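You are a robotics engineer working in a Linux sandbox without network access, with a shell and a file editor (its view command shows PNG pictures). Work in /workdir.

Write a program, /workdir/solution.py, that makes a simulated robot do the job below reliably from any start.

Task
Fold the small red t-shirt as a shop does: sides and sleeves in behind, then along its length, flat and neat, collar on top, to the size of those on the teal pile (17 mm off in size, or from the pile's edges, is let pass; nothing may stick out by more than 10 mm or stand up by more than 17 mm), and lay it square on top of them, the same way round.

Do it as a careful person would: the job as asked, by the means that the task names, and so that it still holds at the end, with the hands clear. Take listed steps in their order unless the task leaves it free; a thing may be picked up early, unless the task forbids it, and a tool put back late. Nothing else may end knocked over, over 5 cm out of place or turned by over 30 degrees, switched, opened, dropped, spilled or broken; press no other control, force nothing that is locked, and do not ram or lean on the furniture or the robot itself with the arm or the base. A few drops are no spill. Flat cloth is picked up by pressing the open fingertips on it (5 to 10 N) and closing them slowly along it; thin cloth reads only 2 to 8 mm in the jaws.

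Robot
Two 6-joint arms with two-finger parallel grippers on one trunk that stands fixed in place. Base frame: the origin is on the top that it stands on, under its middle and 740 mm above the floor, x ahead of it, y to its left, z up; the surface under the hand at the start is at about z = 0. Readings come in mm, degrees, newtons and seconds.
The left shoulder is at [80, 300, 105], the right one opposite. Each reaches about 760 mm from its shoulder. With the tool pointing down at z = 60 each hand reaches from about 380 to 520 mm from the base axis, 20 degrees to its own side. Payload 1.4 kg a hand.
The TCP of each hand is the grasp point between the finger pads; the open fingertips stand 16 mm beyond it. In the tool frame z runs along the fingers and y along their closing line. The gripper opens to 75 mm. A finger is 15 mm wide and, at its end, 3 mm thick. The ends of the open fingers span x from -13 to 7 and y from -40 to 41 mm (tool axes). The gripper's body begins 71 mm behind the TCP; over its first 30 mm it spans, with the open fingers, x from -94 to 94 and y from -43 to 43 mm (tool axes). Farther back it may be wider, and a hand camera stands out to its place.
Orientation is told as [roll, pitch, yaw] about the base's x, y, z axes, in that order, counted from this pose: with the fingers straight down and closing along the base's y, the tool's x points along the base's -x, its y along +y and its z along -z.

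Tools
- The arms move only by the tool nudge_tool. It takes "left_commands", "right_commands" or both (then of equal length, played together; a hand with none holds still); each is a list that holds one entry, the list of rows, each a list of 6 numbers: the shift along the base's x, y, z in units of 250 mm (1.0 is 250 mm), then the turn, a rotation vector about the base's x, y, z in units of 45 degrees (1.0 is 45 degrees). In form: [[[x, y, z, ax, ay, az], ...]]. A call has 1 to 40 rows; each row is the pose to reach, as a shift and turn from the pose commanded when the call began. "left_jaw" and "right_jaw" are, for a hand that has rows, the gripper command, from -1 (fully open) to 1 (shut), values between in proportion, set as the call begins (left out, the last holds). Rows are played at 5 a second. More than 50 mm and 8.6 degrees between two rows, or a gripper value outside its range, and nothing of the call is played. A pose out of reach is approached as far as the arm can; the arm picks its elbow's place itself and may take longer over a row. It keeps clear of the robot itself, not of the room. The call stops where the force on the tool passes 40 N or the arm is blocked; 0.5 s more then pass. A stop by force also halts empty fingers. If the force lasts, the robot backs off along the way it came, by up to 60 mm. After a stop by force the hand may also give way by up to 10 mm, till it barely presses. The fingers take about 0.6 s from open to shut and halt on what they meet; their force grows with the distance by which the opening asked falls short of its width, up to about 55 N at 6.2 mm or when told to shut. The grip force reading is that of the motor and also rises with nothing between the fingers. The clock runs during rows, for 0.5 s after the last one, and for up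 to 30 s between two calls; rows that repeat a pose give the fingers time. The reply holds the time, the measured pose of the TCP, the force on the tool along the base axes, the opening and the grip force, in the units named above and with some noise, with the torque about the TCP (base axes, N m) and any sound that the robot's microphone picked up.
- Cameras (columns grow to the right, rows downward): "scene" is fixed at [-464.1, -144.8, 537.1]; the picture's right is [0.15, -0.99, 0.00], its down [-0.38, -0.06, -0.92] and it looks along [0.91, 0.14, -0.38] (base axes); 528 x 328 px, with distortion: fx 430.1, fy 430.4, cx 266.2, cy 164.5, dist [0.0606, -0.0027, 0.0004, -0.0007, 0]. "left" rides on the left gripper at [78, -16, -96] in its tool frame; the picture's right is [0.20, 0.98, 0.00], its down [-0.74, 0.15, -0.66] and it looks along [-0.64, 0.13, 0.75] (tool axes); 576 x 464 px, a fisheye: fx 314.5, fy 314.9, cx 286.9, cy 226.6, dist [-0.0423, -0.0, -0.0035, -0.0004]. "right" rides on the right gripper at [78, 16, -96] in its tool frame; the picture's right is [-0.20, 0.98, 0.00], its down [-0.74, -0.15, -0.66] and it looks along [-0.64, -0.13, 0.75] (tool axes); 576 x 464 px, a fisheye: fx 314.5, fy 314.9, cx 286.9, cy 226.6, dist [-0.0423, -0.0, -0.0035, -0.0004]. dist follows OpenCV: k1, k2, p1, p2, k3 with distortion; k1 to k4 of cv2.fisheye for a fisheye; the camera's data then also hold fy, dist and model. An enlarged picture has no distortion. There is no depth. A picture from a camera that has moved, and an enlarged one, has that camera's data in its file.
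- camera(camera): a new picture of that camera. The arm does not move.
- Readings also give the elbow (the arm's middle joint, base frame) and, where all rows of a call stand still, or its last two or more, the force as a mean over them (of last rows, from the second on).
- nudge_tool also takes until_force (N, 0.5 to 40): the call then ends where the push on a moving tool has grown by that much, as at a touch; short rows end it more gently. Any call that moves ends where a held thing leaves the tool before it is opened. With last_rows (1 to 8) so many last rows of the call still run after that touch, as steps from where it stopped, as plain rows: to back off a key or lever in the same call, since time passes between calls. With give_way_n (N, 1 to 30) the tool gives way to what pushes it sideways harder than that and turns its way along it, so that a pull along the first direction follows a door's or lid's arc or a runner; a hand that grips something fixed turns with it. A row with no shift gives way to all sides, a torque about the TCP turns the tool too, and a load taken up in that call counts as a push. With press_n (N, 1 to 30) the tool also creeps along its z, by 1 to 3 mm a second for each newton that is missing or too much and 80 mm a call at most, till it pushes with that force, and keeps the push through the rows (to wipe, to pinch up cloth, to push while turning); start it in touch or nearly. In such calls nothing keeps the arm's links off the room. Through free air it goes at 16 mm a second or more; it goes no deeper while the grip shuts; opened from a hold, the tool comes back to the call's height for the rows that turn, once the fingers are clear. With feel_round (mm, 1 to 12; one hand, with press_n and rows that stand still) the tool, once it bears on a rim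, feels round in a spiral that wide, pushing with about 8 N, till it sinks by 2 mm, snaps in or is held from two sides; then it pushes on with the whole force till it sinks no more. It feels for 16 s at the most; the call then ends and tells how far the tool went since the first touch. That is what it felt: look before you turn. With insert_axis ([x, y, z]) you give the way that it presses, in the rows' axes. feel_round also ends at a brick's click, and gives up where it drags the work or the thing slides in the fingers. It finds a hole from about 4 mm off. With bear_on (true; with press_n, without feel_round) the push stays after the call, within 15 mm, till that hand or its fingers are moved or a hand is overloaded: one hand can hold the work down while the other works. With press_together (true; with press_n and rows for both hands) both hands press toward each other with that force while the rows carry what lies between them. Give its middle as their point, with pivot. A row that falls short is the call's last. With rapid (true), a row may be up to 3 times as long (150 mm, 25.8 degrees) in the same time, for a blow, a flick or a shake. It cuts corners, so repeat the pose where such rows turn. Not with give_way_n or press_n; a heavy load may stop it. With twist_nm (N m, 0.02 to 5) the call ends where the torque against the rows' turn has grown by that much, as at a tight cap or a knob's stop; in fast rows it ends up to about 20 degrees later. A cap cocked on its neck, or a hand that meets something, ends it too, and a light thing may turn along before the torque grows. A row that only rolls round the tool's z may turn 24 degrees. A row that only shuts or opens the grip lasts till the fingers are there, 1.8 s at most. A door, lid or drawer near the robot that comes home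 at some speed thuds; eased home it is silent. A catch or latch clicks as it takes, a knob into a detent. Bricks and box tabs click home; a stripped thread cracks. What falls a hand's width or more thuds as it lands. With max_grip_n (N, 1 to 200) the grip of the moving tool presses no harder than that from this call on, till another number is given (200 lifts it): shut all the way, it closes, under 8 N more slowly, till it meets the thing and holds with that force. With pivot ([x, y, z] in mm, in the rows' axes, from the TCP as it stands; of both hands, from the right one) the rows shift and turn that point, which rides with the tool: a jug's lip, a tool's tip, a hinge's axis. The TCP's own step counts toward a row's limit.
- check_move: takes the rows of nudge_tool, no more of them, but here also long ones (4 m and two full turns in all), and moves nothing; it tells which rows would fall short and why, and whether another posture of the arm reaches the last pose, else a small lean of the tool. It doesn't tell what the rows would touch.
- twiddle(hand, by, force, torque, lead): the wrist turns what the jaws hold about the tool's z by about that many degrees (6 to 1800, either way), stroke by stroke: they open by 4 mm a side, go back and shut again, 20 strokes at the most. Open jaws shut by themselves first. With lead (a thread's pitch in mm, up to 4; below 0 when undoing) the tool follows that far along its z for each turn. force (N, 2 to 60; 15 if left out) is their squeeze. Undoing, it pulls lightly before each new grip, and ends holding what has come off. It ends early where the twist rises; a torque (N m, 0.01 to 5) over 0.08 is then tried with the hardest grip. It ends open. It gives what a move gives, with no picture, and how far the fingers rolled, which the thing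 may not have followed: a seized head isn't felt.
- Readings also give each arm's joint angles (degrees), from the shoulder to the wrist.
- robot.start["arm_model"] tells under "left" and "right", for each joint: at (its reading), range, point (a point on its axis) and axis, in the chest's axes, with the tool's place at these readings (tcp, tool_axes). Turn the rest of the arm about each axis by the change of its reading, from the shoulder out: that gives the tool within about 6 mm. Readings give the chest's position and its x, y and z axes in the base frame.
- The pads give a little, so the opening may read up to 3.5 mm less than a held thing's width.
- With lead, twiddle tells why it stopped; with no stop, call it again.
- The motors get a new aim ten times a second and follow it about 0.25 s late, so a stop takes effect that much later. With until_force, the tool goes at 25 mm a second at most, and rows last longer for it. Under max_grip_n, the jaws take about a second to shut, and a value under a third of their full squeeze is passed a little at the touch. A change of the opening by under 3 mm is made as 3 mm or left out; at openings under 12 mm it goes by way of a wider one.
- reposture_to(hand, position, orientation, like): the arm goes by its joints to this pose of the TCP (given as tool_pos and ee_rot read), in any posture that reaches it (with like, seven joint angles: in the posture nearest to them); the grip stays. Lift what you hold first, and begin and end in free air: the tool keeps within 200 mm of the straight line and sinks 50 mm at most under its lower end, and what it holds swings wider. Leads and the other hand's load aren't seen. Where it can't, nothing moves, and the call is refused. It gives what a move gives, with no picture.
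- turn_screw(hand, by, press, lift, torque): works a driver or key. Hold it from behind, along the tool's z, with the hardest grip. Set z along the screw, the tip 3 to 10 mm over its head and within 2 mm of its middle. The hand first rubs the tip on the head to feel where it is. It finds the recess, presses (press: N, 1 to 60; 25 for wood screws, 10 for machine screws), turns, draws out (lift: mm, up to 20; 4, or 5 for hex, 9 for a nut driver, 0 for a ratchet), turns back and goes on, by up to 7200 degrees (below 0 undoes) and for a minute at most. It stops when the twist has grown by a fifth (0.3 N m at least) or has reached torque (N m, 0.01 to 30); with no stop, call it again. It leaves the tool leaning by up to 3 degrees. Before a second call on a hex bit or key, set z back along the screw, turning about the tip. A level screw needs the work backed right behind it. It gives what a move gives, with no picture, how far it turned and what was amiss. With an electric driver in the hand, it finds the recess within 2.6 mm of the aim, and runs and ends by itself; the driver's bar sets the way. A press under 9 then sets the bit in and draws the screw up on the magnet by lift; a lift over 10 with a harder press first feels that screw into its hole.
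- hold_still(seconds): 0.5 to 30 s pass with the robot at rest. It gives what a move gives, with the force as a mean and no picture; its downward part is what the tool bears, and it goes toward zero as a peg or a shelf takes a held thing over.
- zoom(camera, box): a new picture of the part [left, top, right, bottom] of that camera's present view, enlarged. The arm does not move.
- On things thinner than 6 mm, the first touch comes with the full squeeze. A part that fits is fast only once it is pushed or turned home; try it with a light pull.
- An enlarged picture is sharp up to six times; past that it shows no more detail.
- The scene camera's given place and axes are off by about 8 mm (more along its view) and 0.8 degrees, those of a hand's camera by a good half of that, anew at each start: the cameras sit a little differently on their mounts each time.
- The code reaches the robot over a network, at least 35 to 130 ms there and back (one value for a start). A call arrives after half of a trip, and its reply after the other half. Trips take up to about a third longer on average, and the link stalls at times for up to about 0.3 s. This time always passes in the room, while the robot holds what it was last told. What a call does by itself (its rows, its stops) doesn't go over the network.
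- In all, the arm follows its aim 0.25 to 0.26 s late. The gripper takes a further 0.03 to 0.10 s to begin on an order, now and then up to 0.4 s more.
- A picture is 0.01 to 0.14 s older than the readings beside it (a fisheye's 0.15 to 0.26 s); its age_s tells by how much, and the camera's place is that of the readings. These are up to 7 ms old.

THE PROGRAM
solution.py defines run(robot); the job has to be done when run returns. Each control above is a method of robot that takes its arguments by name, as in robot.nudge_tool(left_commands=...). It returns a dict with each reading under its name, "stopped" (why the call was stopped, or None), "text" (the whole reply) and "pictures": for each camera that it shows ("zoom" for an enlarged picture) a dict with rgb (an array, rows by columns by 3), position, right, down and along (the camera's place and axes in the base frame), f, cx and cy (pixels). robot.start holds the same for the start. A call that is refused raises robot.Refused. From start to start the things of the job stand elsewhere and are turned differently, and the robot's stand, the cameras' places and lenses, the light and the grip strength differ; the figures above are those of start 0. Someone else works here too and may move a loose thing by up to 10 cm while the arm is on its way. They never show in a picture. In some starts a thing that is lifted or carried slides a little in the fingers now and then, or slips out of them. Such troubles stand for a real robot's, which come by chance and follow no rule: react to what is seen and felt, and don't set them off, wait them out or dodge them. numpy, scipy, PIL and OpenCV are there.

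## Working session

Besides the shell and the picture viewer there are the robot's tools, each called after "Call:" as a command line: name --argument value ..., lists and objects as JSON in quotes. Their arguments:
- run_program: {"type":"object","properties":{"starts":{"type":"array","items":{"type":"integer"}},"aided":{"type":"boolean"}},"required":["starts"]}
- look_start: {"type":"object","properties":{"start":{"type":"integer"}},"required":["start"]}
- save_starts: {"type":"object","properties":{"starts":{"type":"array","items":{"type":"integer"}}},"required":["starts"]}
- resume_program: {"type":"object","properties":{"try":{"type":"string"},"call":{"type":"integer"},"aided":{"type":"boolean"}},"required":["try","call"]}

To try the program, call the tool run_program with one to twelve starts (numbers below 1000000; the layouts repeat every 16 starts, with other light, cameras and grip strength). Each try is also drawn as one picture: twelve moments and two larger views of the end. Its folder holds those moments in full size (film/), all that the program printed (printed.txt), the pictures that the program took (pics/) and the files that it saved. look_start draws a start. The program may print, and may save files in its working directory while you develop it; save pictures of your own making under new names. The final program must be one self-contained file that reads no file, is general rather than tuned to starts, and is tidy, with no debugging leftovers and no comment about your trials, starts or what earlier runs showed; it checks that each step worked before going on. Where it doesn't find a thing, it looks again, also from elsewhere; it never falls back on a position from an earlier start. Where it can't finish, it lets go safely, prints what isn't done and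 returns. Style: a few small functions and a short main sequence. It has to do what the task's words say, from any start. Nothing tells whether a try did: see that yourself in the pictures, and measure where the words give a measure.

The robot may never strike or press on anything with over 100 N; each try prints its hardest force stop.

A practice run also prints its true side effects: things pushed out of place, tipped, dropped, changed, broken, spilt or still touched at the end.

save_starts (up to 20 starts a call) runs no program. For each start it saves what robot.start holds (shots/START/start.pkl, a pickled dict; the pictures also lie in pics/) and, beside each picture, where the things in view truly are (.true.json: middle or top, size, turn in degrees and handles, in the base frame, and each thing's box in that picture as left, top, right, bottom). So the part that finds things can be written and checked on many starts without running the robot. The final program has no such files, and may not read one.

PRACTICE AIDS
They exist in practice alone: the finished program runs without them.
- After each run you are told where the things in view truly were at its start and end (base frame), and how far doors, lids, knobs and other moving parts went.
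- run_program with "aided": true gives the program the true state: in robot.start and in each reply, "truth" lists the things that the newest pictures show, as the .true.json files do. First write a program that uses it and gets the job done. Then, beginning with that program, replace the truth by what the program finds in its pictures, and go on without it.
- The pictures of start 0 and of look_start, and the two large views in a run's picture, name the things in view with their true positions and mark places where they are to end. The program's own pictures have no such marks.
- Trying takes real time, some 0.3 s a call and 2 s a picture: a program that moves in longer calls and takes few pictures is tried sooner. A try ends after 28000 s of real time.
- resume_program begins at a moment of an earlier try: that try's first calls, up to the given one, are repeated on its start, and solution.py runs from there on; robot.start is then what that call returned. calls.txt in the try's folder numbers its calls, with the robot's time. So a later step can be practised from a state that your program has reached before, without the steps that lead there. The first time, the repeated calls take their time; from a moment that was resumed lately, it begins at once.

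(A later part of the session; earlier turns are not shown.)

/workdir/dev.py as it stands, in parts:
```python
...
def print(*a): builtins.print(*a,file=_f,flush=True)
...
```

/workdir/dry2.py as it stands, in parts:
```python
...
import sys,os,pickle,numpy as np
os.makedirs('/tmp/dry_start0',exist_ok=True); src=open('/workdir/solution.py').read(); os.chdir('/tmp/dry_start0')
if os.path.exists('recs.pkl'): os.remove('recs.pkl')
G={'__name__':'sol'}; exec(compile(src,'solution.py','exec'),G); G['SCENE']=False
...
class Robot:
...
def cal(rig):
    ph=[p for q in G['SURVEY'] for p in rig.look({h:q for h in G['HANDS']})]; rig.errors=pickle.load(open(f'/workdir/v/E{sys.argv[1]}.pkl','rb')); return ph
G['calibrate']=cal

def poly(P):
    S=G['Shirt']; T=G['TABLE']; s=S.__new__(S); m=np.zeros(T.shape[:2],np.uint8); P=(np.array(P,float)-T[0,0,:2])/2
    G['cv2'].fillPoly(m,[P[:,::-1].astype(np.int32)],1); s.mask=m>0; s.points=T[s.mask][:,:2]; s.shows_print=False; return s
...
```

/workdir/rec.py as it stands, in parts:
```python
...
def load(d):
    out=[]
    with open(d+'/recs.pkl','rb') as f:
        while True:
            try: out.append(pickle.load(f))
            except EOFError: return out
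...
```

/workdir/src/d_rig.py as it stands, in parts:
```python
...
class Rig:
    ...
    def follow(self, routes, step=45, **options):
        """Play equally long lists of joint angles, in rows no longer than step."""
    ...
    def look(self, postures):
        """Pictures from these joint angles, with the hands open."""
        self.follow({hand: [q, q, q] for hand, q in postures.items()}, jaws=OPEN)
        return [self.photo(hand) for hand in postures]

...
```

```bash
cd /workdir; python3 - <<'E'
s=open('dry2.py').read()
s=s[:s.index("def poly(P):")].replace("'/tmp/dry_start0'","'/tmp/dry%s_start0'%sys.argv[2]")
s=s.replace("ph=[p for q in G['SURVEY'] for p in rig.look({h:q for h in G['HANDS']})];","[rig.follow({h:[q] for h in G['HANDS']}) for q in G['SURVEY']];").replace("; return ph","")
s+='''
S0=G['Shirt']; F=G['Frame']
def poly(P,pr=False):
    T=G['TABLE']; s=S0.__new__(S0); m=np.zeros(T.shape[:2],np.uint8); P=(np.array(P,float)-T[0,0,:2])/2
    G['cv2'].fillPoly(m,[P[:,::-1].astype(np.int32)],1); s.mask=m>0; s.points=T[s.mask][:,:2]; s.shows_print=pr; return s
O=G['OUTLINE']+[138,0]
f=lambda lo,hi,dx=0:np.c_[O[:,0]+dx,np.clip(O[:,1],lo,hi)]
def g(l,r,dx=0):
    P=O.copy(); P[0,1]=l; P[-1,1]=r; return P+[dx,0]
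SH=[poly([(400,250),(380,0),(420,-230),(470,0)]),poly([(125,170),(125,-150),(390,-70),(430,10)]),poly([(120,180),(120,-160),(200,-160),(480,-160),(480,160),(200,160)]),poly(O)]
SH+=[poly(O),poly(g(88,-160)),poly(g(88,-88)),poly(g(88,-88,-50)),poly(f(-300,92,-50))] if int(sys.argv[2])%2==0 else [poly(O),poly(g(88,-160)),poly(f(-300,92)),poly(f(-300,92)),poly(f(-92,92))]
SH+=[poly(f(-92,92,-50))]
def ov(rig,z=4):
    rig.follow({h:[[3,*G['ABOVE']]] for h in G['HANDS']},jaws=75); return SH.pop(0)
G['overview']=ov
G['Rig'].photo=lambda s,h:None
_p=np.load('/workdir/v/piles.npy')[int(sys.argv[2])%16]; W=dict(pile=F(_p[:2],_p[2]),basket=F(*[((279,-267),9),((387,-124),-31),((317,-182),35),((339,-111),-23)][int(sys.argv[2])%4]))
G['find_pile']=lambda ph:W['pile']; G['find_basket']=lambda ph:W['basket']
_pp,_sb=G['push_pile'],G['slide_basket']
def pp(rig,pile,side,goal):
    up=rig.upright; leans=[]
    def spy(h,st):
        q=up(h,st)
        if st[2]<40: z=-G['chain'](h,q+rig.errors[h][:6])[3][:,2]; a=G['along'](pile.angle+side); leans.append((np.degrees(-z[:2]@a),np.degrees(z[:2]@[-a[1],a[0]])))
        return q
    rig.upright=spy; e=_pp(rig,pile,side,goal); del rig.upright
    d=(goal.origin-pile.origin)@G['along'](pile.angle+side)/6; W['pile']=F(e,pile.angle+np.clip(goal.angle-pile.angle,-d,d)); leans=np.array(leans)
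    G['note']('  !!push',side,G['I']([*pile.origin,pile.angle]),'->',G['I']([*e,W['pile'].angle]),'back',G['I']([leans[:,0].min(),leans[:,0].max()]),'side',round(abs(leans[:,1]).max())); return e
def sb(rig,b,goal): _sb(rig,b,goal); W['basket']=goal
G['push_pile'],G['slide_basket']=pp,sb
def fakeshirt(ph,z=4):
    if z==12: s=poly([(150,-330),(320,-330),(320,-200),(150,-200)]); s.flap=lambda:(np.array([250.,-335]),-85); return s
    return poly([W['pile'](a*110,b*92) for a,b in((1,1),(1,-1),(-1,-1),(-1,1))])
G['Shirt']=fakeshirt
N=[0]
def hs(*a):
    h=np.full((150,150),25.+42); N[0]+=1
    if N[0]==1: h[35,35]=h[115,115]=h[35,113]=h[115,37]=90
    return h
G['heights']=hs
G['START']=int(sys.argv[2])
G['run'](Robot()); print(open('log.txt').read())
'''
open('dry3.py','w').write(s)
E
ls v/E*.pkl | head -20; time python3 dry3.py 8 0 | cut -c1-170
```

```text
v/E0.pkl
v/E1.pkl
v/E10.pkl
v/E12.pkl
v/E13.pkl
v/E15.pkl
v/E2.pkl
v/E3.pkl
v/E5.pkl
v/E6.pkl
v/E7.pkl
v/E8.pkl
EXC Failed('the left hand does not reach [ 87. 291. 100.]')
   VARIANT A 0 0.4
#1 t=2 real 0/0  n=5 | l 390,221,245 -24,-21,27 F0,0,0 w75.0 g0 | r 390,-221,245 24,-21,-27 F0,0,0 w75.0 g0 
#2 t=4 real 0/0  n=9 | l 371,134,319 -28,33,69 F0,0,0 w75.0 g0 | r 371,-134,319 28,33,-69 F0,0,0 w75.0 g0 
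#3 t=5 real 0/0  n=4 | l 358,280,366 -40,24,91 F0,0,0 w75.0 g0 | r 358,-280,366 40,24,-91 F0,0,0 w75.0 g0 
#4 t=7 real 0/0  n=6 | l 474,180,219 -12,31,93 F0,0,0 w75.0 g0 | r 474,-180,219 12,31,-93 F0,0,0 w75.0 g0 
#5 t=11 real 0/0  n=16 | l 578,165,185 -15,-47,-10 F0,0,0 w75.0 g0 | r 578,-165,185 15,-47,10 F0,0,0 w75.0 g0 
#6 t=13 real 0/0  n=8 | l 299,251,299 5,-45,-15 F0,0,0 w75.0 g0 | r 299,-251,299 -5,-45,15 F0,0,0 w75.0 g0 
#7 t=16 real 0/0  n=11 | l 399,260,283 -62,-7,61 F0,0,0 w75.0 g0 | r 399,-260,283 62,-7,-61 F0,0,0 w75.0 g0 
#8 t=21 real 0/1  n=21 | l 502,489,258 38,20,-65 F0,0,0 w75.0 g0 | r 502,-489,258 -38,20,65 F0,0,0 w75.0 g0 
#9 t=23 real 0/1  n=7 | l 317,634,252 47,7,-11 F0,0,0 w75.0 g0 | r 317,-634,252 -47,7,11 F0,0,0 w75.0 g0 
#10 t=28 real 0/1  n=23 | l 255,519,339 -34,17,154 F0,0,0 w75.0 g0 | r 255,-519,339 34,17,-154 F0,0,0 w75.0 g0 
#11 t=30 real 0/1 move_basket/search/look_at/withdraw n=7 | l 353,349,409 -48,28,97 F0,0,0 w75.0 g0 
#12 t=32 real 0/1 move_basket/search/look_at n=9 | r 367,-325,428 48,28,-95 F0,0,0 w75.0 g0 
#13 t=34 real 0/1 move_basket/search/look_at n=6 | r 343,-178,428 48,28,-67 F0,0,0 w75.0 g0 
#14 t=38 real 0/1 move_basket/slide_basket n=17 | r 297,-378,140 1,6,11 F0,0,0 w44.0 g0 
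#15 t=40 real 0/1 move_basket/slide_basket n=4 | r 297,-378,43 1,6,11 F0,0,0 w44.0 g0 
#16 t=40 real 0/1 move_basket/slide_basket n=1 | r 297,-378,43 1,6,11 F0,0,0 w4.0 g50 
#17 t=42 real 0/1 move_basket/slide_basket n=4 | r 232,-380,43 1,6,2 F0,0,0 w4.0 g50 
#18 t=43 real 0/1 move_basket/slide_basket n=1 | r 232,-380,43 1,6,2 F0,0,0 w4.0 g50 
#19 t=43 real 0/1 move_basket/slide_basket n=1 | r 232,-380,43 1,6,2 F0,0,0 w44.0 g0 
#20 t=45 real 0/1 move_basket/slide_basket n=5 | r 232,-380,190 -6,-7,2 F0,0,0 w44.0 g0 
#21 t=50 real 0/1 move_basket/search/look_at n=20 | r 350,-404,428 48,28,-110 F0,0,0 w75.0 g0 
#22 t=51 real 0/1 move_basket/search/look_at n=6 | r 365,-256,428 48,28,-82 F0,0,0 w75.0 g0 
#23 t=52 real 0/1 clear_pile/search/look_at/withdraw n=2 | r 366,-334,428 48,28,-97 F0,0,0 w75.0 g0 
#24 t=55 real 0/1 clear_pile/search/look_at n=10 | l 139,586,409 -48,28,162 F0,0,0 w75.0 g0 
#25 t=57 real 0/1 clear_pile/search/look_at n=6 | l 264,516,409 -48,28,134 F0,0,0 w75.0 g0 
#26 t=59 real 0/1 insist/take_out/look_at n=6 | r 310,-479,428 48,28,-126 F0,0,0 w75.0 g0 
#27 t=60 real 0/1 insist/take_out/look_at n=5 | r 356,-383,428 48,28,-106 F0,0,0 w75.0 g0 
#28 t=62 real 0/1 insist/take_out/look_at n=5 | r 365,-255,428 48,28,-82 F0,0,0 w75.0 g0 
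#29 t=65 real 0/1 insist/take_out/pinch/pinch n=12 | r 250,-335,70 -4,28,-85 F0,0,0 w40.0 g0 
#30 t=66 real 0/1 insist/take_out/pinch/pinch n=2 | r 251,-342,31 -4,28,-85 F0,0,0 w40.0 g0 
#31 t=67 real 0/1 insist/take_out/pinch/pinch/press n=4 | r 251,-342,31 -4,28,-85 F0,0,0 w40.0 g0 
#32 t=68 real 0/1 insist/take_out/pinch/pinch n=1 | r 251,-342,31 -4,28,-85 F0,0,0 w4.0 g50 
#33 t=77 real 0/2 insist/take_out/trail n=40 | r 420,9,304 -4,-43,43 F0,0,0 w4.0 g50 
#34 t=79 real 0/2 insist/take_out/trail n=8 | r 410,220,90 -4,-40,59 F0,0,0 w4.0 g50 
#35 t=80 real 0/2 insist/take_out/trail/let_go/let_go n=1 | r 410,220,90 -4,-40,59 F0,0,0 w40.0 g0 
#36 t=82 real 0/2 insist/take_out/trail/let_go/let_go n=11 | r 396,-155,170 -5,-4,58 F0,0,0 w40.0 g0 
#37 t=88 real 0/2 move_basket/search/look_at n=27 | r 350,-404,428 48,28,-110 F0,0,0 w75.0 g0 
#38 t=90 real 0/2 move_basket/search/look_at n=6 | r 365,-256,428 48,28,-82 F0,0,0 w75.0 g0 
#39 t=94 real 0/2 move_basket/slide_basket n=17 | r 232,-380,140 1,6,2 F0,0,0 w44.0 g0 
#40 t=96 real 0/2 move_basket/slide_basket n=4 | r 232,-380,43 1,6,2 F0,0,0 w44.0 g0 
#41 t=96 real 0/2 move_basket/slide_basket n=1 | r 232,-380,43 1,6,2 F0,0,0 w4.0 g50 
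#42 t=98 real 0/2 move_basket/slide_basket n=3 | r 232,-434,43 2,6,2 F0,0,0 w4.0 g50 
#43 t=98 real 0/2 move_basket/slide_basket n=1 | r 232,-434,43 2,6,2 F0,0,0 w4.0 g50 
#44 t=99 real 0/2 move_basket/slide_basket n=1 | r 232,-434,43 2,6,2 F0,0,0 w44.0 g0 
#45 t=101 real 0/2 move_basket/slide_basket n=5 | r 232,-434,190 -8,-6,2 F0,0,0 w44.0 g0 
#46 t=106 real 0/2 move_basket/search/look_at n=22 | r 304,-488,428 48,28,-128 F0,0,0 w75.0 g0 
#47 t=108 real 0/2 move_basket/search/look_at n=6 | r 364,-351,428 48,28,-100 F0,0,0 w75.0 g0 
#48 t=110 real 0/2 spread/insist/better_hold n=10 | l 321,159,409 -48,28,59 F0,0,0 w75.0 g0 | r 322,-138,428 48,28,-59 F0,0,0 w75.0 g0 
#49 t=116 real 0/3 spread/insist/better_hold/lay_by_tips/pinch/pinch n=26 | l 402,231,65 0,0,-84 F0,0,0 w44.0 g0 | r 420,-211,65 5,3,91 F0,0,0 w44.0 g0 
#50 t=117 real 0/3 spread/insist/better_hold/lay_by_tips/pinch/pinch n=2 | l 402,231,26 0,0,-84 F0,0,0 w44.0 g0 | r 420,-211,26 5,3,91 F0,0,0 w44.0 g0 
#51 t=118 real 0/3 spread/insist/better_hold/lay_by_tips/pinch/pinch/press n=4 | l 402,231,26 0,0,-84 F0,0,0 w44.0 g0 | r 420,-211,26 5,3,91 F0,0,0 w44.0 g0 
#52 t=119 real 0/3 spread/insist/better_hold/lay_by_tips/pinch/pinch n=1 | l 402,231,26 0,0,-84 F0,0,0 w4.0 g50 | r 420,-211,26 5,3,91 F0,0,0 w4.0 g50 
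#53 t=124 real 0/3 spread/insist/better_hold/lay_by_tips/lay_out/move n=20 | l 640,210,410 75,-11,-99 F0,0,0 w4.0 g50 | r 640,-210,410 -70,-4,94 F0,0,0 w4.0 g50 
#54 t=129 real 0/3 spread/insist/better_hold/lay_by_tips/lay_out/move n=24 | l 144,145,75 0,0,-90 F0,0,0 w4.0 g50 | r 144,-145,75 1,6,92 F0,0,0 w4.0 g50 
#55 t=130 real 0/3 spread/insist/better_hold/lay_by_tips/lay_out/let_go/let_go n=1 | l 144,145,75 0,0,-90 F0,0,0 w40.0 g0 | r 144,-145,75 1,6,92 F0,0,0 w40.0 g0 
#56 t=132 real 0/3 spread/insist/better_hold/lay_by_tips/lay_out/let_go/let_go n=5 | l 219,155,170 2,-2,-90 F0,0,0 w40.0 g0 | r 219,-155,170 -4,0,92 F0,0,0 w40.0 g0 
#57 t=137 real 0/3 spread/insist/better_hold n=23 | l 321,159,409 -48,28,59 F0,0,0 w75.0 g0 | r 322,-138,428 48,28,-59 F0,0,0 w75.0 g0 
#58 t=143 real 0/4 spread/insist/better_hold/lay_by_tips/pinch/pinch n=26 | l 134,153,65 0,12,-61 F0,0,0 w44.0 g0 | r 412,4,65 0,-4,19 F0,0,0 w44.0 g0 
#59 t=144 real 0/4 spread/insist/better_hold/lay_by_tips/pinch/pinch n=2 | l 134,153,26 0,12,-61 F0,0,0 w44.0 g0 | r 412,4,26 -2,2,19 F0,0,0 w44.0 g0 
#60 t=145 real 0/4 spread/insist/better_hold/lay_by_tips/pinch/pinch/press n=4 | l 134,153,26 0,12,-61 F0,0,0 w44.0 g0 | r 412,4,26 -2,2,19 F0,0,0 w44.0 g0 
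#61 t=146 real 0/4 spread/insist/better_hold/lay_by_tips/pinch/pinch n=1 | l 134,153,26 0,12,-61 F0,0,0 w4.0 g50 | r 412,4,26 -2,2,19 F0,0,0 w4.0 g50 
#62 t=152 real 0/4 spread/insist/better_hold/lay_by_tips/lay_out/move n=29 | l 640,168,410 78,-13,-103 F0,0,0 w4.0 g50 | r 640,-168,410 67,9,-84 F0,0,0 w4.0 g50 
#63 t=158 real 0/4 spread/insist/better_hold/lay_by_tips/lay_out/move n=25 | l 144,145,75 0,0,-92 F0,0,0 w4.0 g50 | r 144,-145,75 -6,-2,-53 F0,0,0 w4.0 g50 
#64 t=159 real 0/4 spread/insist/better_hold/lay_by_tips/lay_out/let_go/let_go n=1 | l 144,145,75 0,0,-92 F0,0,0 w40.0 g0 | r 144,-145,75 -6,-2,-53 F0,0,0 w40.0 g0 
#65 t=160 real 0/4 spread/insist/better_hold/lay_by_tips/lay_out/let_go/let_go n=5 | l 219,155,170 2,-2,-92 F0,0,0 w40.0 g0 | r 219,-155,170 6,2,-71 F0,0,0 w40.0 g0 
#66 t=165 real 0/5 spread/insist/better_hold n=23 | l 321,159,409 -48,28,59 F0,0,0 w75.0 g0 | r 322,-138,428 48,28,-59 F0,0,0 w75.0 g0 
   FIT 0.52 hem 480,0 -180 False 117364
#67 t=171 real 0/5 spread/insist/better_hold/lay_by_hem/pinch/pinch n=25 | l 471,136,65 -3,-9,-92 F0,0,0 w28.0 g0 | r 471,-136,65 7,-6,92 F0,0,0 w28.0 g0 
#68 t=172 real 0/5 spread/insist/better_hold/lay_by_hem/pinch/pinch n=2 | l 472,137,26 -6,-8,-91 F0,0,0 w28.0 g0 | r 472,-137,26 10,-5,92 F0,0,0 w28.0 g0 
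#69 t=173 real 0/5 spread/insist/better_hold/lay_by_hem/pinch/pinch/press n=4 | l 472,137,26 -6,-8,-91 F0,0,0 w28.0 g0 | r 472,-137,26 10,-5,92 F0,0,0 w28.0 g0 
#70 t=174 real 0/5 spread/insist/better_hold/lay_by_hem/pinch/pinch n=1 | l 472,137,26 -6,-8,-91 F0,0,0 w4.0 g50 | r 472,-137,26 10,-5,92 F0,0,0 w4.0 g50 
#71 t=178 real 0/5 spread/insist/better_hold/lay_by_hem/lay_out/move n=18 | l 640,144,410 78,-15,-104 F0,0,0 w4.0 g50 | r 640,-144,410 -73,-9,99 F0,0,0 w4.0 g50 
#72 t=184 real 0/6 spread/insist/better_hold/lay_by_hem/lay_out/move n=24 | l 160,144,30 0,0,-92 F0,0,0 w4.0 g50 | r 160,-144,30 2,6,93 F0,0,0 w4.0 g50 
#73 t=185 real 0/6 spread/insist/better_hold/lay_by_hem/lay_out/let_go/let_go n=1 | l 160,144,30 0,0,-92 F0,0,0 w40.0 g0 | r 160,-144,30 2,6,93 F0,0,0 w40.0 g0 
#74 t=187 real 0/6 spread/insist/better_hold/lay_by_hem/lay_out/let_go/let_go n=7 | l 219,155,170 2,-2,-92 F0,0,0 w40.0 g0 | r 219,-155,170 -4,0,93 F0,0,0 w40.0 g0 
#75 t=192 real 0/6 spread/insist/better_hold n=23 | l 321,159,409 -48,28,59 F0,0,0 w75.0 g0 | r 322,-138,428 48,28,-59 F0,0,0 w75.0 g0 
   FIT 0.96 hem 138,1 -1 False 141784
#76 t=193 real 0/7 fold_sides/insist/fold_corner n=1 | l 321,159,409 -48,28,59 F0,0,0 w75.0 g0 | r 322,-138,428 48,28,-59 F0,0,0 w75.0 g0 
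   CORNER 139,1 0 spot 17,160 line 88
#77 t=194 real 0/7 fold_sides/insist/fold_corner/turn_over/pinch/pinch/withdraw n=5 | r 366,-334,428 48,28,-97 F0,0,0 w75.0 g0 
#78 t=198 real 0/7 fold_sides/insist/fold_corner/turn_over/pinch/pinch n=16 | l 156,151,65 -6,1,-1 F0,0,0 w28.0 g0 
#79 t=199 real 0/7 fold_sides/insist/fold_corner/turn_over/pinch/pinch n=2 | l 156,152,26 -6,1,-1 F0,0,0 w28.0 g0 
#80 t=200 real 0/7 fold_sides/insist/fold_corner/turn_over/pinch/pinch/press n=4 | l 156,152,26 -6,1,-1 F0,0,0 w28.0 g0 
#81 t=201 real 0/7 fold_sides/insist/fold_corner/turn_over/pinch/pinch n=1 | l 156,152,26 -6,1,-1 F0,0,0 w4.0 g50 
#82 t=203 real 0/7 fold_sides/insist/fold_corner/turn_over n=8 | l 156,19,30 26,-3,-1 F0,0,0 w4.0 g50 
#83 t=204 real 0/7 fold_sides/insist/fold_corner/turn_over n=1 | l 156,19,30 26,-3,-1 F0,0,0 w4.0 g50 
#84 t=205 real 0/7 fold_sides/insist/fold_corner/turn_over/let_go/let_go n=1 | l 156,19,30 26,-3,-1 F0,0,0 w28.0 g0 
#85 t=207 real 0/8 fold_sides/insist/fold_corner/turn_over/let_go/let_go n=8 | l 219,155,170 11,-23,4 F0,0,0 w28.0 g0 
#86 t=211 real 0/8 fold_sides/insist/fold_corner n=14 | l 321,159,409 -48,28,59 F0,0,0 w75.0 g0 | r 322,-138,428 48,28,-59 F0,0,0 w75.0 g0 
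   CORNER 139,1 0 spot 17,-162 line -77
#87 t=212 real 0/8 fold_sides/insist/fold_corner/turn_over/pinch/pinch/withdraw n=5 | l 353,349,409 -48,28,97 F0,0,0 w75.0 g0 
#88 t=216 real 0/8 fold_sides/insist/fold_corner/turn_over/pinch/pinch n=16 | r 156,-151,65 1,3,2 F0,0,0 w28.0 g0 
#89 t=217 real 0/8 fold_sides/insist/fold_corner/turn_over/pinch/pinch n=2 | r 156,-152,26 1,3,2 F0,0,0 w28.0 g0 
#90 t=218 real 0/8 fold_sides/insist/fold_corner/turn_over/pinch/pinch/press n=4 | r 156,-152,26 1,3,2 F0,0,0 w28.0 g0 
#91 t=219 real 0/8 fold_sides/insist/fold_corner/turn_over/pinch/pinch n=1 | r 156,-152,26 1,3,2 F0,0,0 w4.0 g50 
#92 t=222 real 0/8 fold_sides/insist/fold_corner/turn_over n=13 | r 156,6,30 -27,-2,2 F0,0,0 w4.0 g50 
#93 t=223 real 0/8 fold_sides/insist/fold_corner/turn_over n=1 | r 156,6,30 -27,-2,2 F0,0,0 w4.0 g50 
#94 t=224 real 0/8 fold_sides/insist/fold_corner/turn_over/let_go/let_go n=1 | r 156,6,30 -27,-2,2 F0,0,0 w28.0 g0 
#95 t=227 real 0/8 fold_sides/insist/fold_corner/turn_over/let_go/let_go n=10 | r 219,-155,170 -15,-25,-2 F0,0,0 w28.0 g0 
#96 t=230 real 0/8 fold_sides/insist/draw_in/pinch_end n=14 | l 321,159,409 -48,28,59 F0,0,0 w75.0 g0 | r 322,-138,428 48,28,-59 F0,0,0 w75.0 g0 
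   STRIP 431,410 371,0 0 edges 95,-97 116,-114 134,-134 154,-154 195,-194 163,-165
#97 t=236 real 0/9 fold_sides/insist/draw_in/pinch_end/pinch/pinch n=25 | l 145,90,71 5,-25,-91 F0,0,0 w30.0 g0 | r 145,-90,71 -7,-19,92 F0,0,0 w30.0 g0 
#98 t=237 real 0/9 fold_sides/insist/draw_in/pinch_end/pinch/pinch n=2 | l 143,98,32 5,-25,-91 F0,0,0 w30.0 g0 | r 143,-97,32 -7,-19,92 F0,0,0 w30.0 g0 
#99 t=238 real 0/9 fold_sides/insist/draw_in/pinch_end/pinch/pinch/press n=4 | l 143,98,32 5,-25,-91 F0,0,0 w30.0 g0 | r 143,-97,32 -7,-19,92 F0,0,0 w30.0 g0 
#100 t=239 real 0/9 fold_sides/insist/draw_in/pinch_end/pinch/pinch n=1 | l 143,98,32 5,-25,-91 F0,0,0 w4.0 g50 | r 143,-97,32 -7,-19,92 F0,0,0 w4.0 g50 
#101 t=240 real 0/9 fold_sides/insist/draw_in/sweep n=3 | l 100,102,28 -5,-12,-88 F0,0,0 w4.0 g50 | r 100,-102,28 4,-7,89 F0,0,0 w4.0 g50 
#102 t=241 real 0/9 fold_sides/insist/draw_in/let_go/let_go n=1 | l 100,102,28 -5,-12,-88 F0,0,0 w30.0 g0 | r 100,-102,28 4,-7,89 F0,0,0 w30.0 g0 
  !!gap 33
#103 t=243 real 0/9 fold_sides/insist/draw_in/let_go/let_go n=8 | l 219,155,170 -2,-33,-89 F0,0,0 w30.0 g0 | r 219,-155,170 3,-29,89 F0,0,0 w30.0 g0 
#104 t=248 real 0/9 fold_sides/insist/fold_sleeve n=20 | l 321,159,409 -48,28,59 F0,0,0 w75.0 g0 | r 322,-138,428 48,28,-59 F0,0,0 w75.0 g0 
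   SLEEVE 87,1 0 spot 313,193 line 92
#105 t=249 real 0/10 fold_sides/insist/fold_sleeve/turn_over/pinch/pinch/withdraw n=5 | r 366,-334,428 48,28,-97 F0,0,0 w75.0 g0 
#106 t=252 real 0/10 fold_sides/insist/fold_sleeve/turn_over/pinch/pinch n=13 | l 403,185,65 -6,0,14 F0,0,0 w28.0 g0 
#107 t=253 real 0/10 fold_sides/insist/fold_sleeve/turn_over/pinch/pinch n=2 | l 402,186,26 -6,0,14 F0,0,0 w28.0 g0 
#108 t=255 real 0/10 fold_sides/insist/fold_sleeve/turn_over/pinch/pinch/press n=4 | l 402,186,26 -6,0,14 F0,0,0 w28.0 g0 
#109 t=256 real 0/10 fold_sides/insist/fold_sleeve/turn_over/pinch/pinch n=1 | l 402,186,26 -6,0,14 F0,0,0 w4.0 g50 
#110 t=259 real 0/10 fold_sides/insist/fold_sleeve/turn_over n=15 | l 400,-6,30 12,-24,17 F0,0,0 w4.0 g50 
#111 t=260 real 0/10 fold_sides/insist/fold_sleeve/turn_over n=1 | l 400,-6,30 12,-24,17 F0,0,0 w4.0 g50 
#112 t=261 real 0/10 fold_sides/insist/fold_sleeve/turn_over/let_go/let_go n=1 | l 400,-6,30 12,-24,17 F0,0,0 w28.0 g0 
#113 t=263 real 0/10 fold_sides/insist/fold_sleeve/turn_over/let_go/let_go n=9 | l 399,155,170 15,-32,17 F0,0,0 w28.0 g0 
#114 t=266 real 0/10 fold_sides/insist/fold_sleeve n=13 | l 321,159,409 -48,28,59 F0,0,0 w75.0 g0 | r 322,-138,428 48,28,-59 F0,0,0 w75.0 g0 
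   SLEEVE 87,1 0 spot 312,-197 line -92
#115 t=268 real 0/10 fold_sides/insist/fold_sleeve/turn_over/pinch/pinch/withdraw n=5 | l 353,349,409 -48,28,97 F0,0,0 w75.0 g0 
#116 t=271 real 0/10 fold_sides/insist/fold_sleeve/turn_over/pinch/pinch n=14 | r 402,-186,65 2,4,-13 F0,0,0 w28.0 g0 
#117 t=272 real 0/10 fold_sides/insist/fold_sleeve/turn_over/pinch/pinch n=2 | r 401,-187,26 2,4,-13 F0,0,0 w28.0 g0 
#118 t=274 real 0/10 fold_sides/insist/fold_sleeve/turn_over/pinch/pinch/press n=4 | r 401,-187,26 2,4,-13 F0,0,0 w28.0 g0 
#119 t=275 real 0/10 fold_sides/insist/fold_sleeve/turn_over/pinch/pinch n=1 | r 401,-187,26 2,4,-13 F0,0,0 w4.0 g50 
#120 t=278 real 0/10 fold_sides/insist/fold_sleeve/turn_over n=15 | r 399,12,30 -18,-23,-14 F0,0,0 w4.0 g50 
#121 t=279 real 0/10 fold_sides/insist/fold_sleeve/turn_over n=1 | r 399,12,30 -18,-23,-14 F0,0,0 w4.0 g50 
#122 t=280 real 0/10 fold_sides/insist/fold_sleeve/turn_over/let_go/let_go n=1 | r 399,12,30 -18,-23,-14 F0,0,0 w28.0 g0 
#123 t=282 real 0/11 fold_sides/insist/fold_sleeve/turn_over/let_go/let_go n=9 | r 399,-155,170 -22,-30,-14 F0,0,0 w28.0 g0 
#124 t=286 real 0/11 search/look_at/withdraw n=17 | r 366,-334,428 48,28,-97 F0,0,0 w28.0 g0 
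#125 t=289 real 0/11 search/look_at n=12 | l 74,597,409 -48,28,174 F0,0,0 w75.0 g0 
#126 t=291 real 0/11 search/look_at n=6 | l 212,555,409 -48,28,146 F0,0,0 w75.0 g0 
#127 t=296 real 0/11 move_pile/push_pile n=21 | l 111,518,100 -1,-12,30 F0,0,0 w75.0 g0 
#128 t=298 real 0/11 move_pile/push_pile n=6 | l 131,530,31 -1,-12,30 F0,0,0 w75.0 g0 
#129 t=300 real 0/11 move_pile/push_pile n=8 | l 237,590,31 -1,-12,13 F0,0,0 w75.0 g0 
#130 t=302 real 0/11 move_pile/push_pile n=6 | l 206,583,190 -1,-12,13 F0,0,0 w75.0 g0 
  !!push 0 255,566,31 -> 366,588,14 back 12,12 side 3
#131 t=307 real 0/11 move_pile/search/look_at n=24 | l 128,589,409 -48,28,164 F0,0,0 w75.0 g0 
#132 t=309 real 0/11 move_pile/search/look_at n=6 | l 256,524,409 -48,28,136 F0,0,0 w75.0 g0 
#133 t=312 real 0/11 move_pile/push_pile n=11 | l 350,716,100 -21,-6,102 F0,0,0 w75.0 g0 
#134 t=313 real 0/11 move_pile/push_pile n=6 | l 355,693,31 -12,3,101 F0,0,0 w75.0 g0 
#135 t=316 real 0/11 move_pile/push_pile n=12 | l 385,502,31 0,13,89 F0,0,0 w75.0 g0 
#136 t=318 real 0/11 move_pile/push_pile n=6 | l 385,534,190 -17,0,87 F0,0,0 w75.0 g0 
  !!push -90 366,588,14 -> 370,398,0 back 0,11 side 14
#137 t=321 real 0/11 move_pile/search/look_at n=12 | l 247,531,409 -48,28,138 F0,0,0 w75.0 g0 
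#138 t=323 real 0/11 move_pile/search/look_at n=6 | l 333,416,409 -48,28,110 F0,0,0 w75.0 g0 
#139 t=326 real 0/11 move_pile/push_pile n=10 | l 370,526,100 -5,9,88 F0,0,0 w75.0 g0 
#140 t=327 real 0/11 move_pile/push_pile n=6 | l 370,502,31 0,13,89 F0,0,0 w75.0 g0 
#141 t=330 real 0/11 move_pile/push_pile n=12 | l 375,312,31 0,13,89 F0,0,0 w75.0 g0 
#142 t=332 real 0/11 move_pile/push_pile n=6 | l 375,344,190 -9,11,87 F0,0,0 w75.0 g0 
  !!push -90 370,398,0 -> 375,208,0 back 12,12 side 1
#143 t=335 real 0/11 move_pile/search/look_at n=9 | l 344,388,409 -48,28,104 F0,0,0 w75.0 g0 
#144 t=336 real 0/12 move_pile/search/look_at n=6 | l 352,245,409 -48,28,76 F0,0,0 w75.0 g0 
#145 t=338 real 0/12 stack/insist/fold_onto/pinch_end n=5 | l 321,159,409 -48,28,59 F0,0,0 w75.0 g0 | r 322,-138,428 48,28,-59 F0,0,0 w75.0 g0 
   STRIP 430,184 299,0 0 edges 92,-92 92,-92 92,-92 92,-92 92,-92 92,-92
#146 t=344 real 0/12 stack/insist/fold_onto/pinch_end/pinch/pinch n=25 | l 490,80,71 -7,-25,-89 F0,0,0 w40.0 g0 | r 492,-80,71 7,-23,90 F0,0,0 w40.0 g0 
#147 t=345 real 0/12 stack/insist/fold_onto/pinch_end/pinch/pinch n=2 | l 492,88,32 -7,-25,-89 F0,0,0 w40.0 g0 | r 494,-87,32 10,-22,89 F0,0,0 w40.0 g0 
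#148 t=346 real 0/12 stack/insist/fold_onto/pinch_end/pinch/pinch/press n=4 | l 492,88,32 -7,-25,-89 F0,0,0 w40.0 g0 | r 494,-87,32 10,-22,89 F0,0,0 w40.0 g0 
#149 t=347 real 0/12 stack/insist/fold_onto/pinch_end/pinch/pinch n=1 | l 492,88,32 -7,-25,-89 F0,0,0 w4.0 g50 | r 494,-87,32 10,-22,89 F0,0,0 w4.0 g50 
#150 t=351 real 0/12 stack/insist/fold_onto/sweep n=19 | l 323,96,480 62,-50,-135 F0,0,0 w4.0 g50 | r 323,-95,480 -56,-46,127 F0,0,0 w4.0 g50 
#151 t=354 real 0/12 stack/insist/fold_onto/sweep n=11 | l 332,303,502 75,-10,-124 F0,0,0 w4.0 g50 | r 332,112,502 -78,-59,151 F0,0,0 w4.0 g50 
#152 t=355 real 0/12 stack/insist/fold_onto/sweep n=1 | l 332,303,502 75,-10,-124 F0,0,0 w4.0 g50 | r 332,112,502 -78,-59,151 F0,0,0 w4.0 g50 
#153 t=357 real 0/12 stack/insist/fold_onto/sweep n=10 | l 422,303,367 50,-24,-116 F0,0,0 w4.0 g50 | r 422,112,367 -46,-52,123 F0,0,0 w4.0 g50 
#154 t=360 real 0/13 stack/insist/fold_onto/sweep n=9 | l 522,304,257 34,-29,-109 F0,0,0 w4.0 g50 | r 522,112,257 -43,-47,119 F0,0,0 w4.0 g50 
#155 t=363 real 0/13 stack/insist/fold_onto/sweep n=13 | l 332,304,112 28,-33,-99 F0,0,0 w4.0 g50 | r 332,112,112 -27,-25,98 F0,0,0 w4.0 g50 
#156 t=364 real 0/13 stack/insist/fold_onto/sweep n=3 | l 300,304,84 33,-32,-101 F0,0,0 w4.0 g50 | r 300,112,84 -33,-24,100 F0,0,0 w4.0 g50 
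#157 t=365 real 0/13 stack/insist/fold_onto/sweep n=1 | l 300,304,84 33,-32,-101 F0,0,0 w4.0 g50 | r 300,112,84 -33,-24,100 F0,0,0 w4.0 g50 
#158 t=366 real 0/13 stack/insist/fold_onto/let_go/let_go n=1 | l 300,304,84 33,-32,-101 F0,0,0 w28.0 g0 | r 300,112,84 -33,-24,100 F0,0,0 w28.0 g0 
#159 t=368 real 0/13 stack/insist/fold_onto/let_go/let_go n=9 | l 275,303,170 33,-33,-101 F0,0,0 w28.0 g0 | r 265,-155,170 -30,-26,98 F0,0,0 w28.0 g0 
#160 t=374 real 0/13 stack/inspect_pack/look_at/withdraw n=24 | r 366,-334,428 48,28,-97 F0,0,0 w28.0 g0 
#161 t=380 real 0/13 stack/inspect_pack/look_at n=27 | l 319,445,409 -48,28,116 F0,0,0 w75.0 g0 
#162 t=381 real 0/13 stack/inspect_pack/look_at n=5 | l 350,363,409 -48,28,99 F0,0,0 w75.0 g0 
#163 t=383 real 0/13 stack/inspect_pack/look_at n=5 | l 356,270,409 -48,28,81 F0,0,0 w75.0 g0 
#164 t=384 real 0/13 stack/inspect_pack/look_at n=5 | l 334,185,409 -48,28,64 F0,0,0 w75.0 g0 
   PACK -4,-2,-6,-2 height 25,25,25,25,48
#165 t=388 real 0/14 stack/pat n=13 | l 295,128,190 -6,-7,-1 F0,0,0 w26.0 g0 
#166 t=389 real 0/14 stack/pat n=5 | l 295,128,72 0,0,-1 F0,0,0 w26.0 g0 
#167 t=390 real 0/14 stack/pat n=3 | l 295,128,72 0,0,-1 F0,0,0 w26.0 g0 
#168 t=391 real 0/14 stack/pat n=2 | l 295,128,127 0,0,-1 F0,0,0 w26.0 g0 
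#169 t=393 real 0/14 stack/pat n=6 | l 295,284,72 0,0,-2 F0,0,0 w26.0 g0 
#170 t=394 real 0/14 stack/pat n=3 | l 295,284,72 0,0,-2 F0,0,0 w26.0 g0 
#171 t=395 real 0/14 stack/pat n=2 | l 295,284,127 0,0,-2 F0,0,0 w26.0 g0 
#172 t=398 real 0/14 stack/pat n=8 | l 455,132,72 0,0,0 F0,0,0 w26.0 g0 
#173 t=399 real 0/14 stack/pat n=3 | l 455,132,72 0,0,0 F0,0,0 w26.0 g0 
#174 t=400 real 0/14 stack/pat n=2 | l 455,132,127 -4,-8,0 F0,0,0 w26.0 g0 
#175 t=402 real 0/14 stack/pat n=6 | l 455,288,72 0,0,0 F0,0,0 w26.0 g0 
#176 t=403 real 0/14 stack/pat n=3 | l 455,288,72 0,0,0 F0,0,0 w26.0 g0 
#177 t=404 real 0/14 stack/pat n=2 | l 455,288,127 -1,-6,0 F0,0,0 w26.0 g0 
#178 t=405 real 0/14 stack/pat n=2 | l 455,288,190 -2,-15,1 F0,0,0 w26.0 g0 
#179 t=409 real 0/14 stack/inspect_pack/look_at n=20 | l 319,445,409 -48,28,116 F0,0,0 w75.0 g0 
#180 t=411 real 0/14 stack/inspect_pack/look_at n=5 | l 350,363,409 -48,28,99 F0,0,0 w75.0 g0 
#181 t=413 real 0/14 stack/inspect_pack/look_at n=5 | l 356,270,409 -48,28,81 F0,0,0 w75.0 g0 
#182 t=414 real 0/14 stack/inspect_pack/look_at n=5 | l 334,185,409 -48,28,64 F0,0,0 w75.0 g0 
   PACK -4,-2,-6,-2 height 25,25,25,25,25
#183 t=416 real 0/14 search/look_at n=7 | l 344,388,409 -48,28,104 F0,0,0 w75.0 g0 
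#184 t=418 real 0/14 search/look_at n=6 | l 352,245,409 -48,28,76 F0,0,0 w75.0 g0 
#185 t=422 real 0/14 move_pile/push_pile n=16 | l 523,241,100 -4,-12,-1 F0,0,0 w75.0 g0 
#186 t=424 real 0/14 move_pile/push_pile n=6 | l 499,241,31 -2,0,-1 F0,0,0 w75.0 g0 
#187 t=426 real 0/14 move_pile/push_pile n=9 | l 361,282,31 0,12,19 F0,0,0 w75.0 g0 
#188 t=428 real 0/14 move_pile/push_pile n=6 | l 391,293,190 -8,-7,19 F0,0,0 w75.0 g0 
  !!push 180 375,208,0 -> 255,208,20 back -4,11 side 4
#189 t=432 real 0/14 move_pile/search/look_at n=16 | l 354,343,409 -48,28,95 F0,0,0 w75.0 g0 
#190 t=433 real 0/14 move_pile/search/look_at n=6 | l 340,200,409 -48,28,67 F0,0,0 w75.0 g0 
#191 t=439 real 0/14 move_pile/push_pile n=24 | l 311,92,100 1,9,-71 F0,0,0 w75.0 g0 
#192 t=441 real 0/14 move_pile/push_pile n=6 | l 303,114,31 0,12,-71 F0,0,0 w75.0 g0 
#193 t=443 real 0/15 move_pile/push_pile n=11 | l 280,285,31 0,12,-60 F0,0,0 w75.0 g0 
#194 t=445 real 0/15 move_pile/push_pile n=7 | l 296,257,190 11,2,-59 F0,0,0 w75.0 g0 
  !!push 90 255,208,20 -> 215,368,31 back 11,12 side 2
#195 t=452 real 0/15 move_pile/search/look_at n=31 | l 221,550,409 -48,28,144 F0,0,0 w75.0 g0 
#196 t=454 real 0/15 move_pile/search/look_at n=6 | l 319,445,409 -48,28,116 F0,0,0 w75.0 g0 
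EXC Failed('the left hand does not reach [ 87. 291. 100.]') ['run:1068', 'run:1018', 'move_pile:743', 'pp:70', 'push_pile:723', 'go:523', 'spy:67', 'upright:487']

real	0m15.970s
user	0m15.742s
sys	0m0.557s
```

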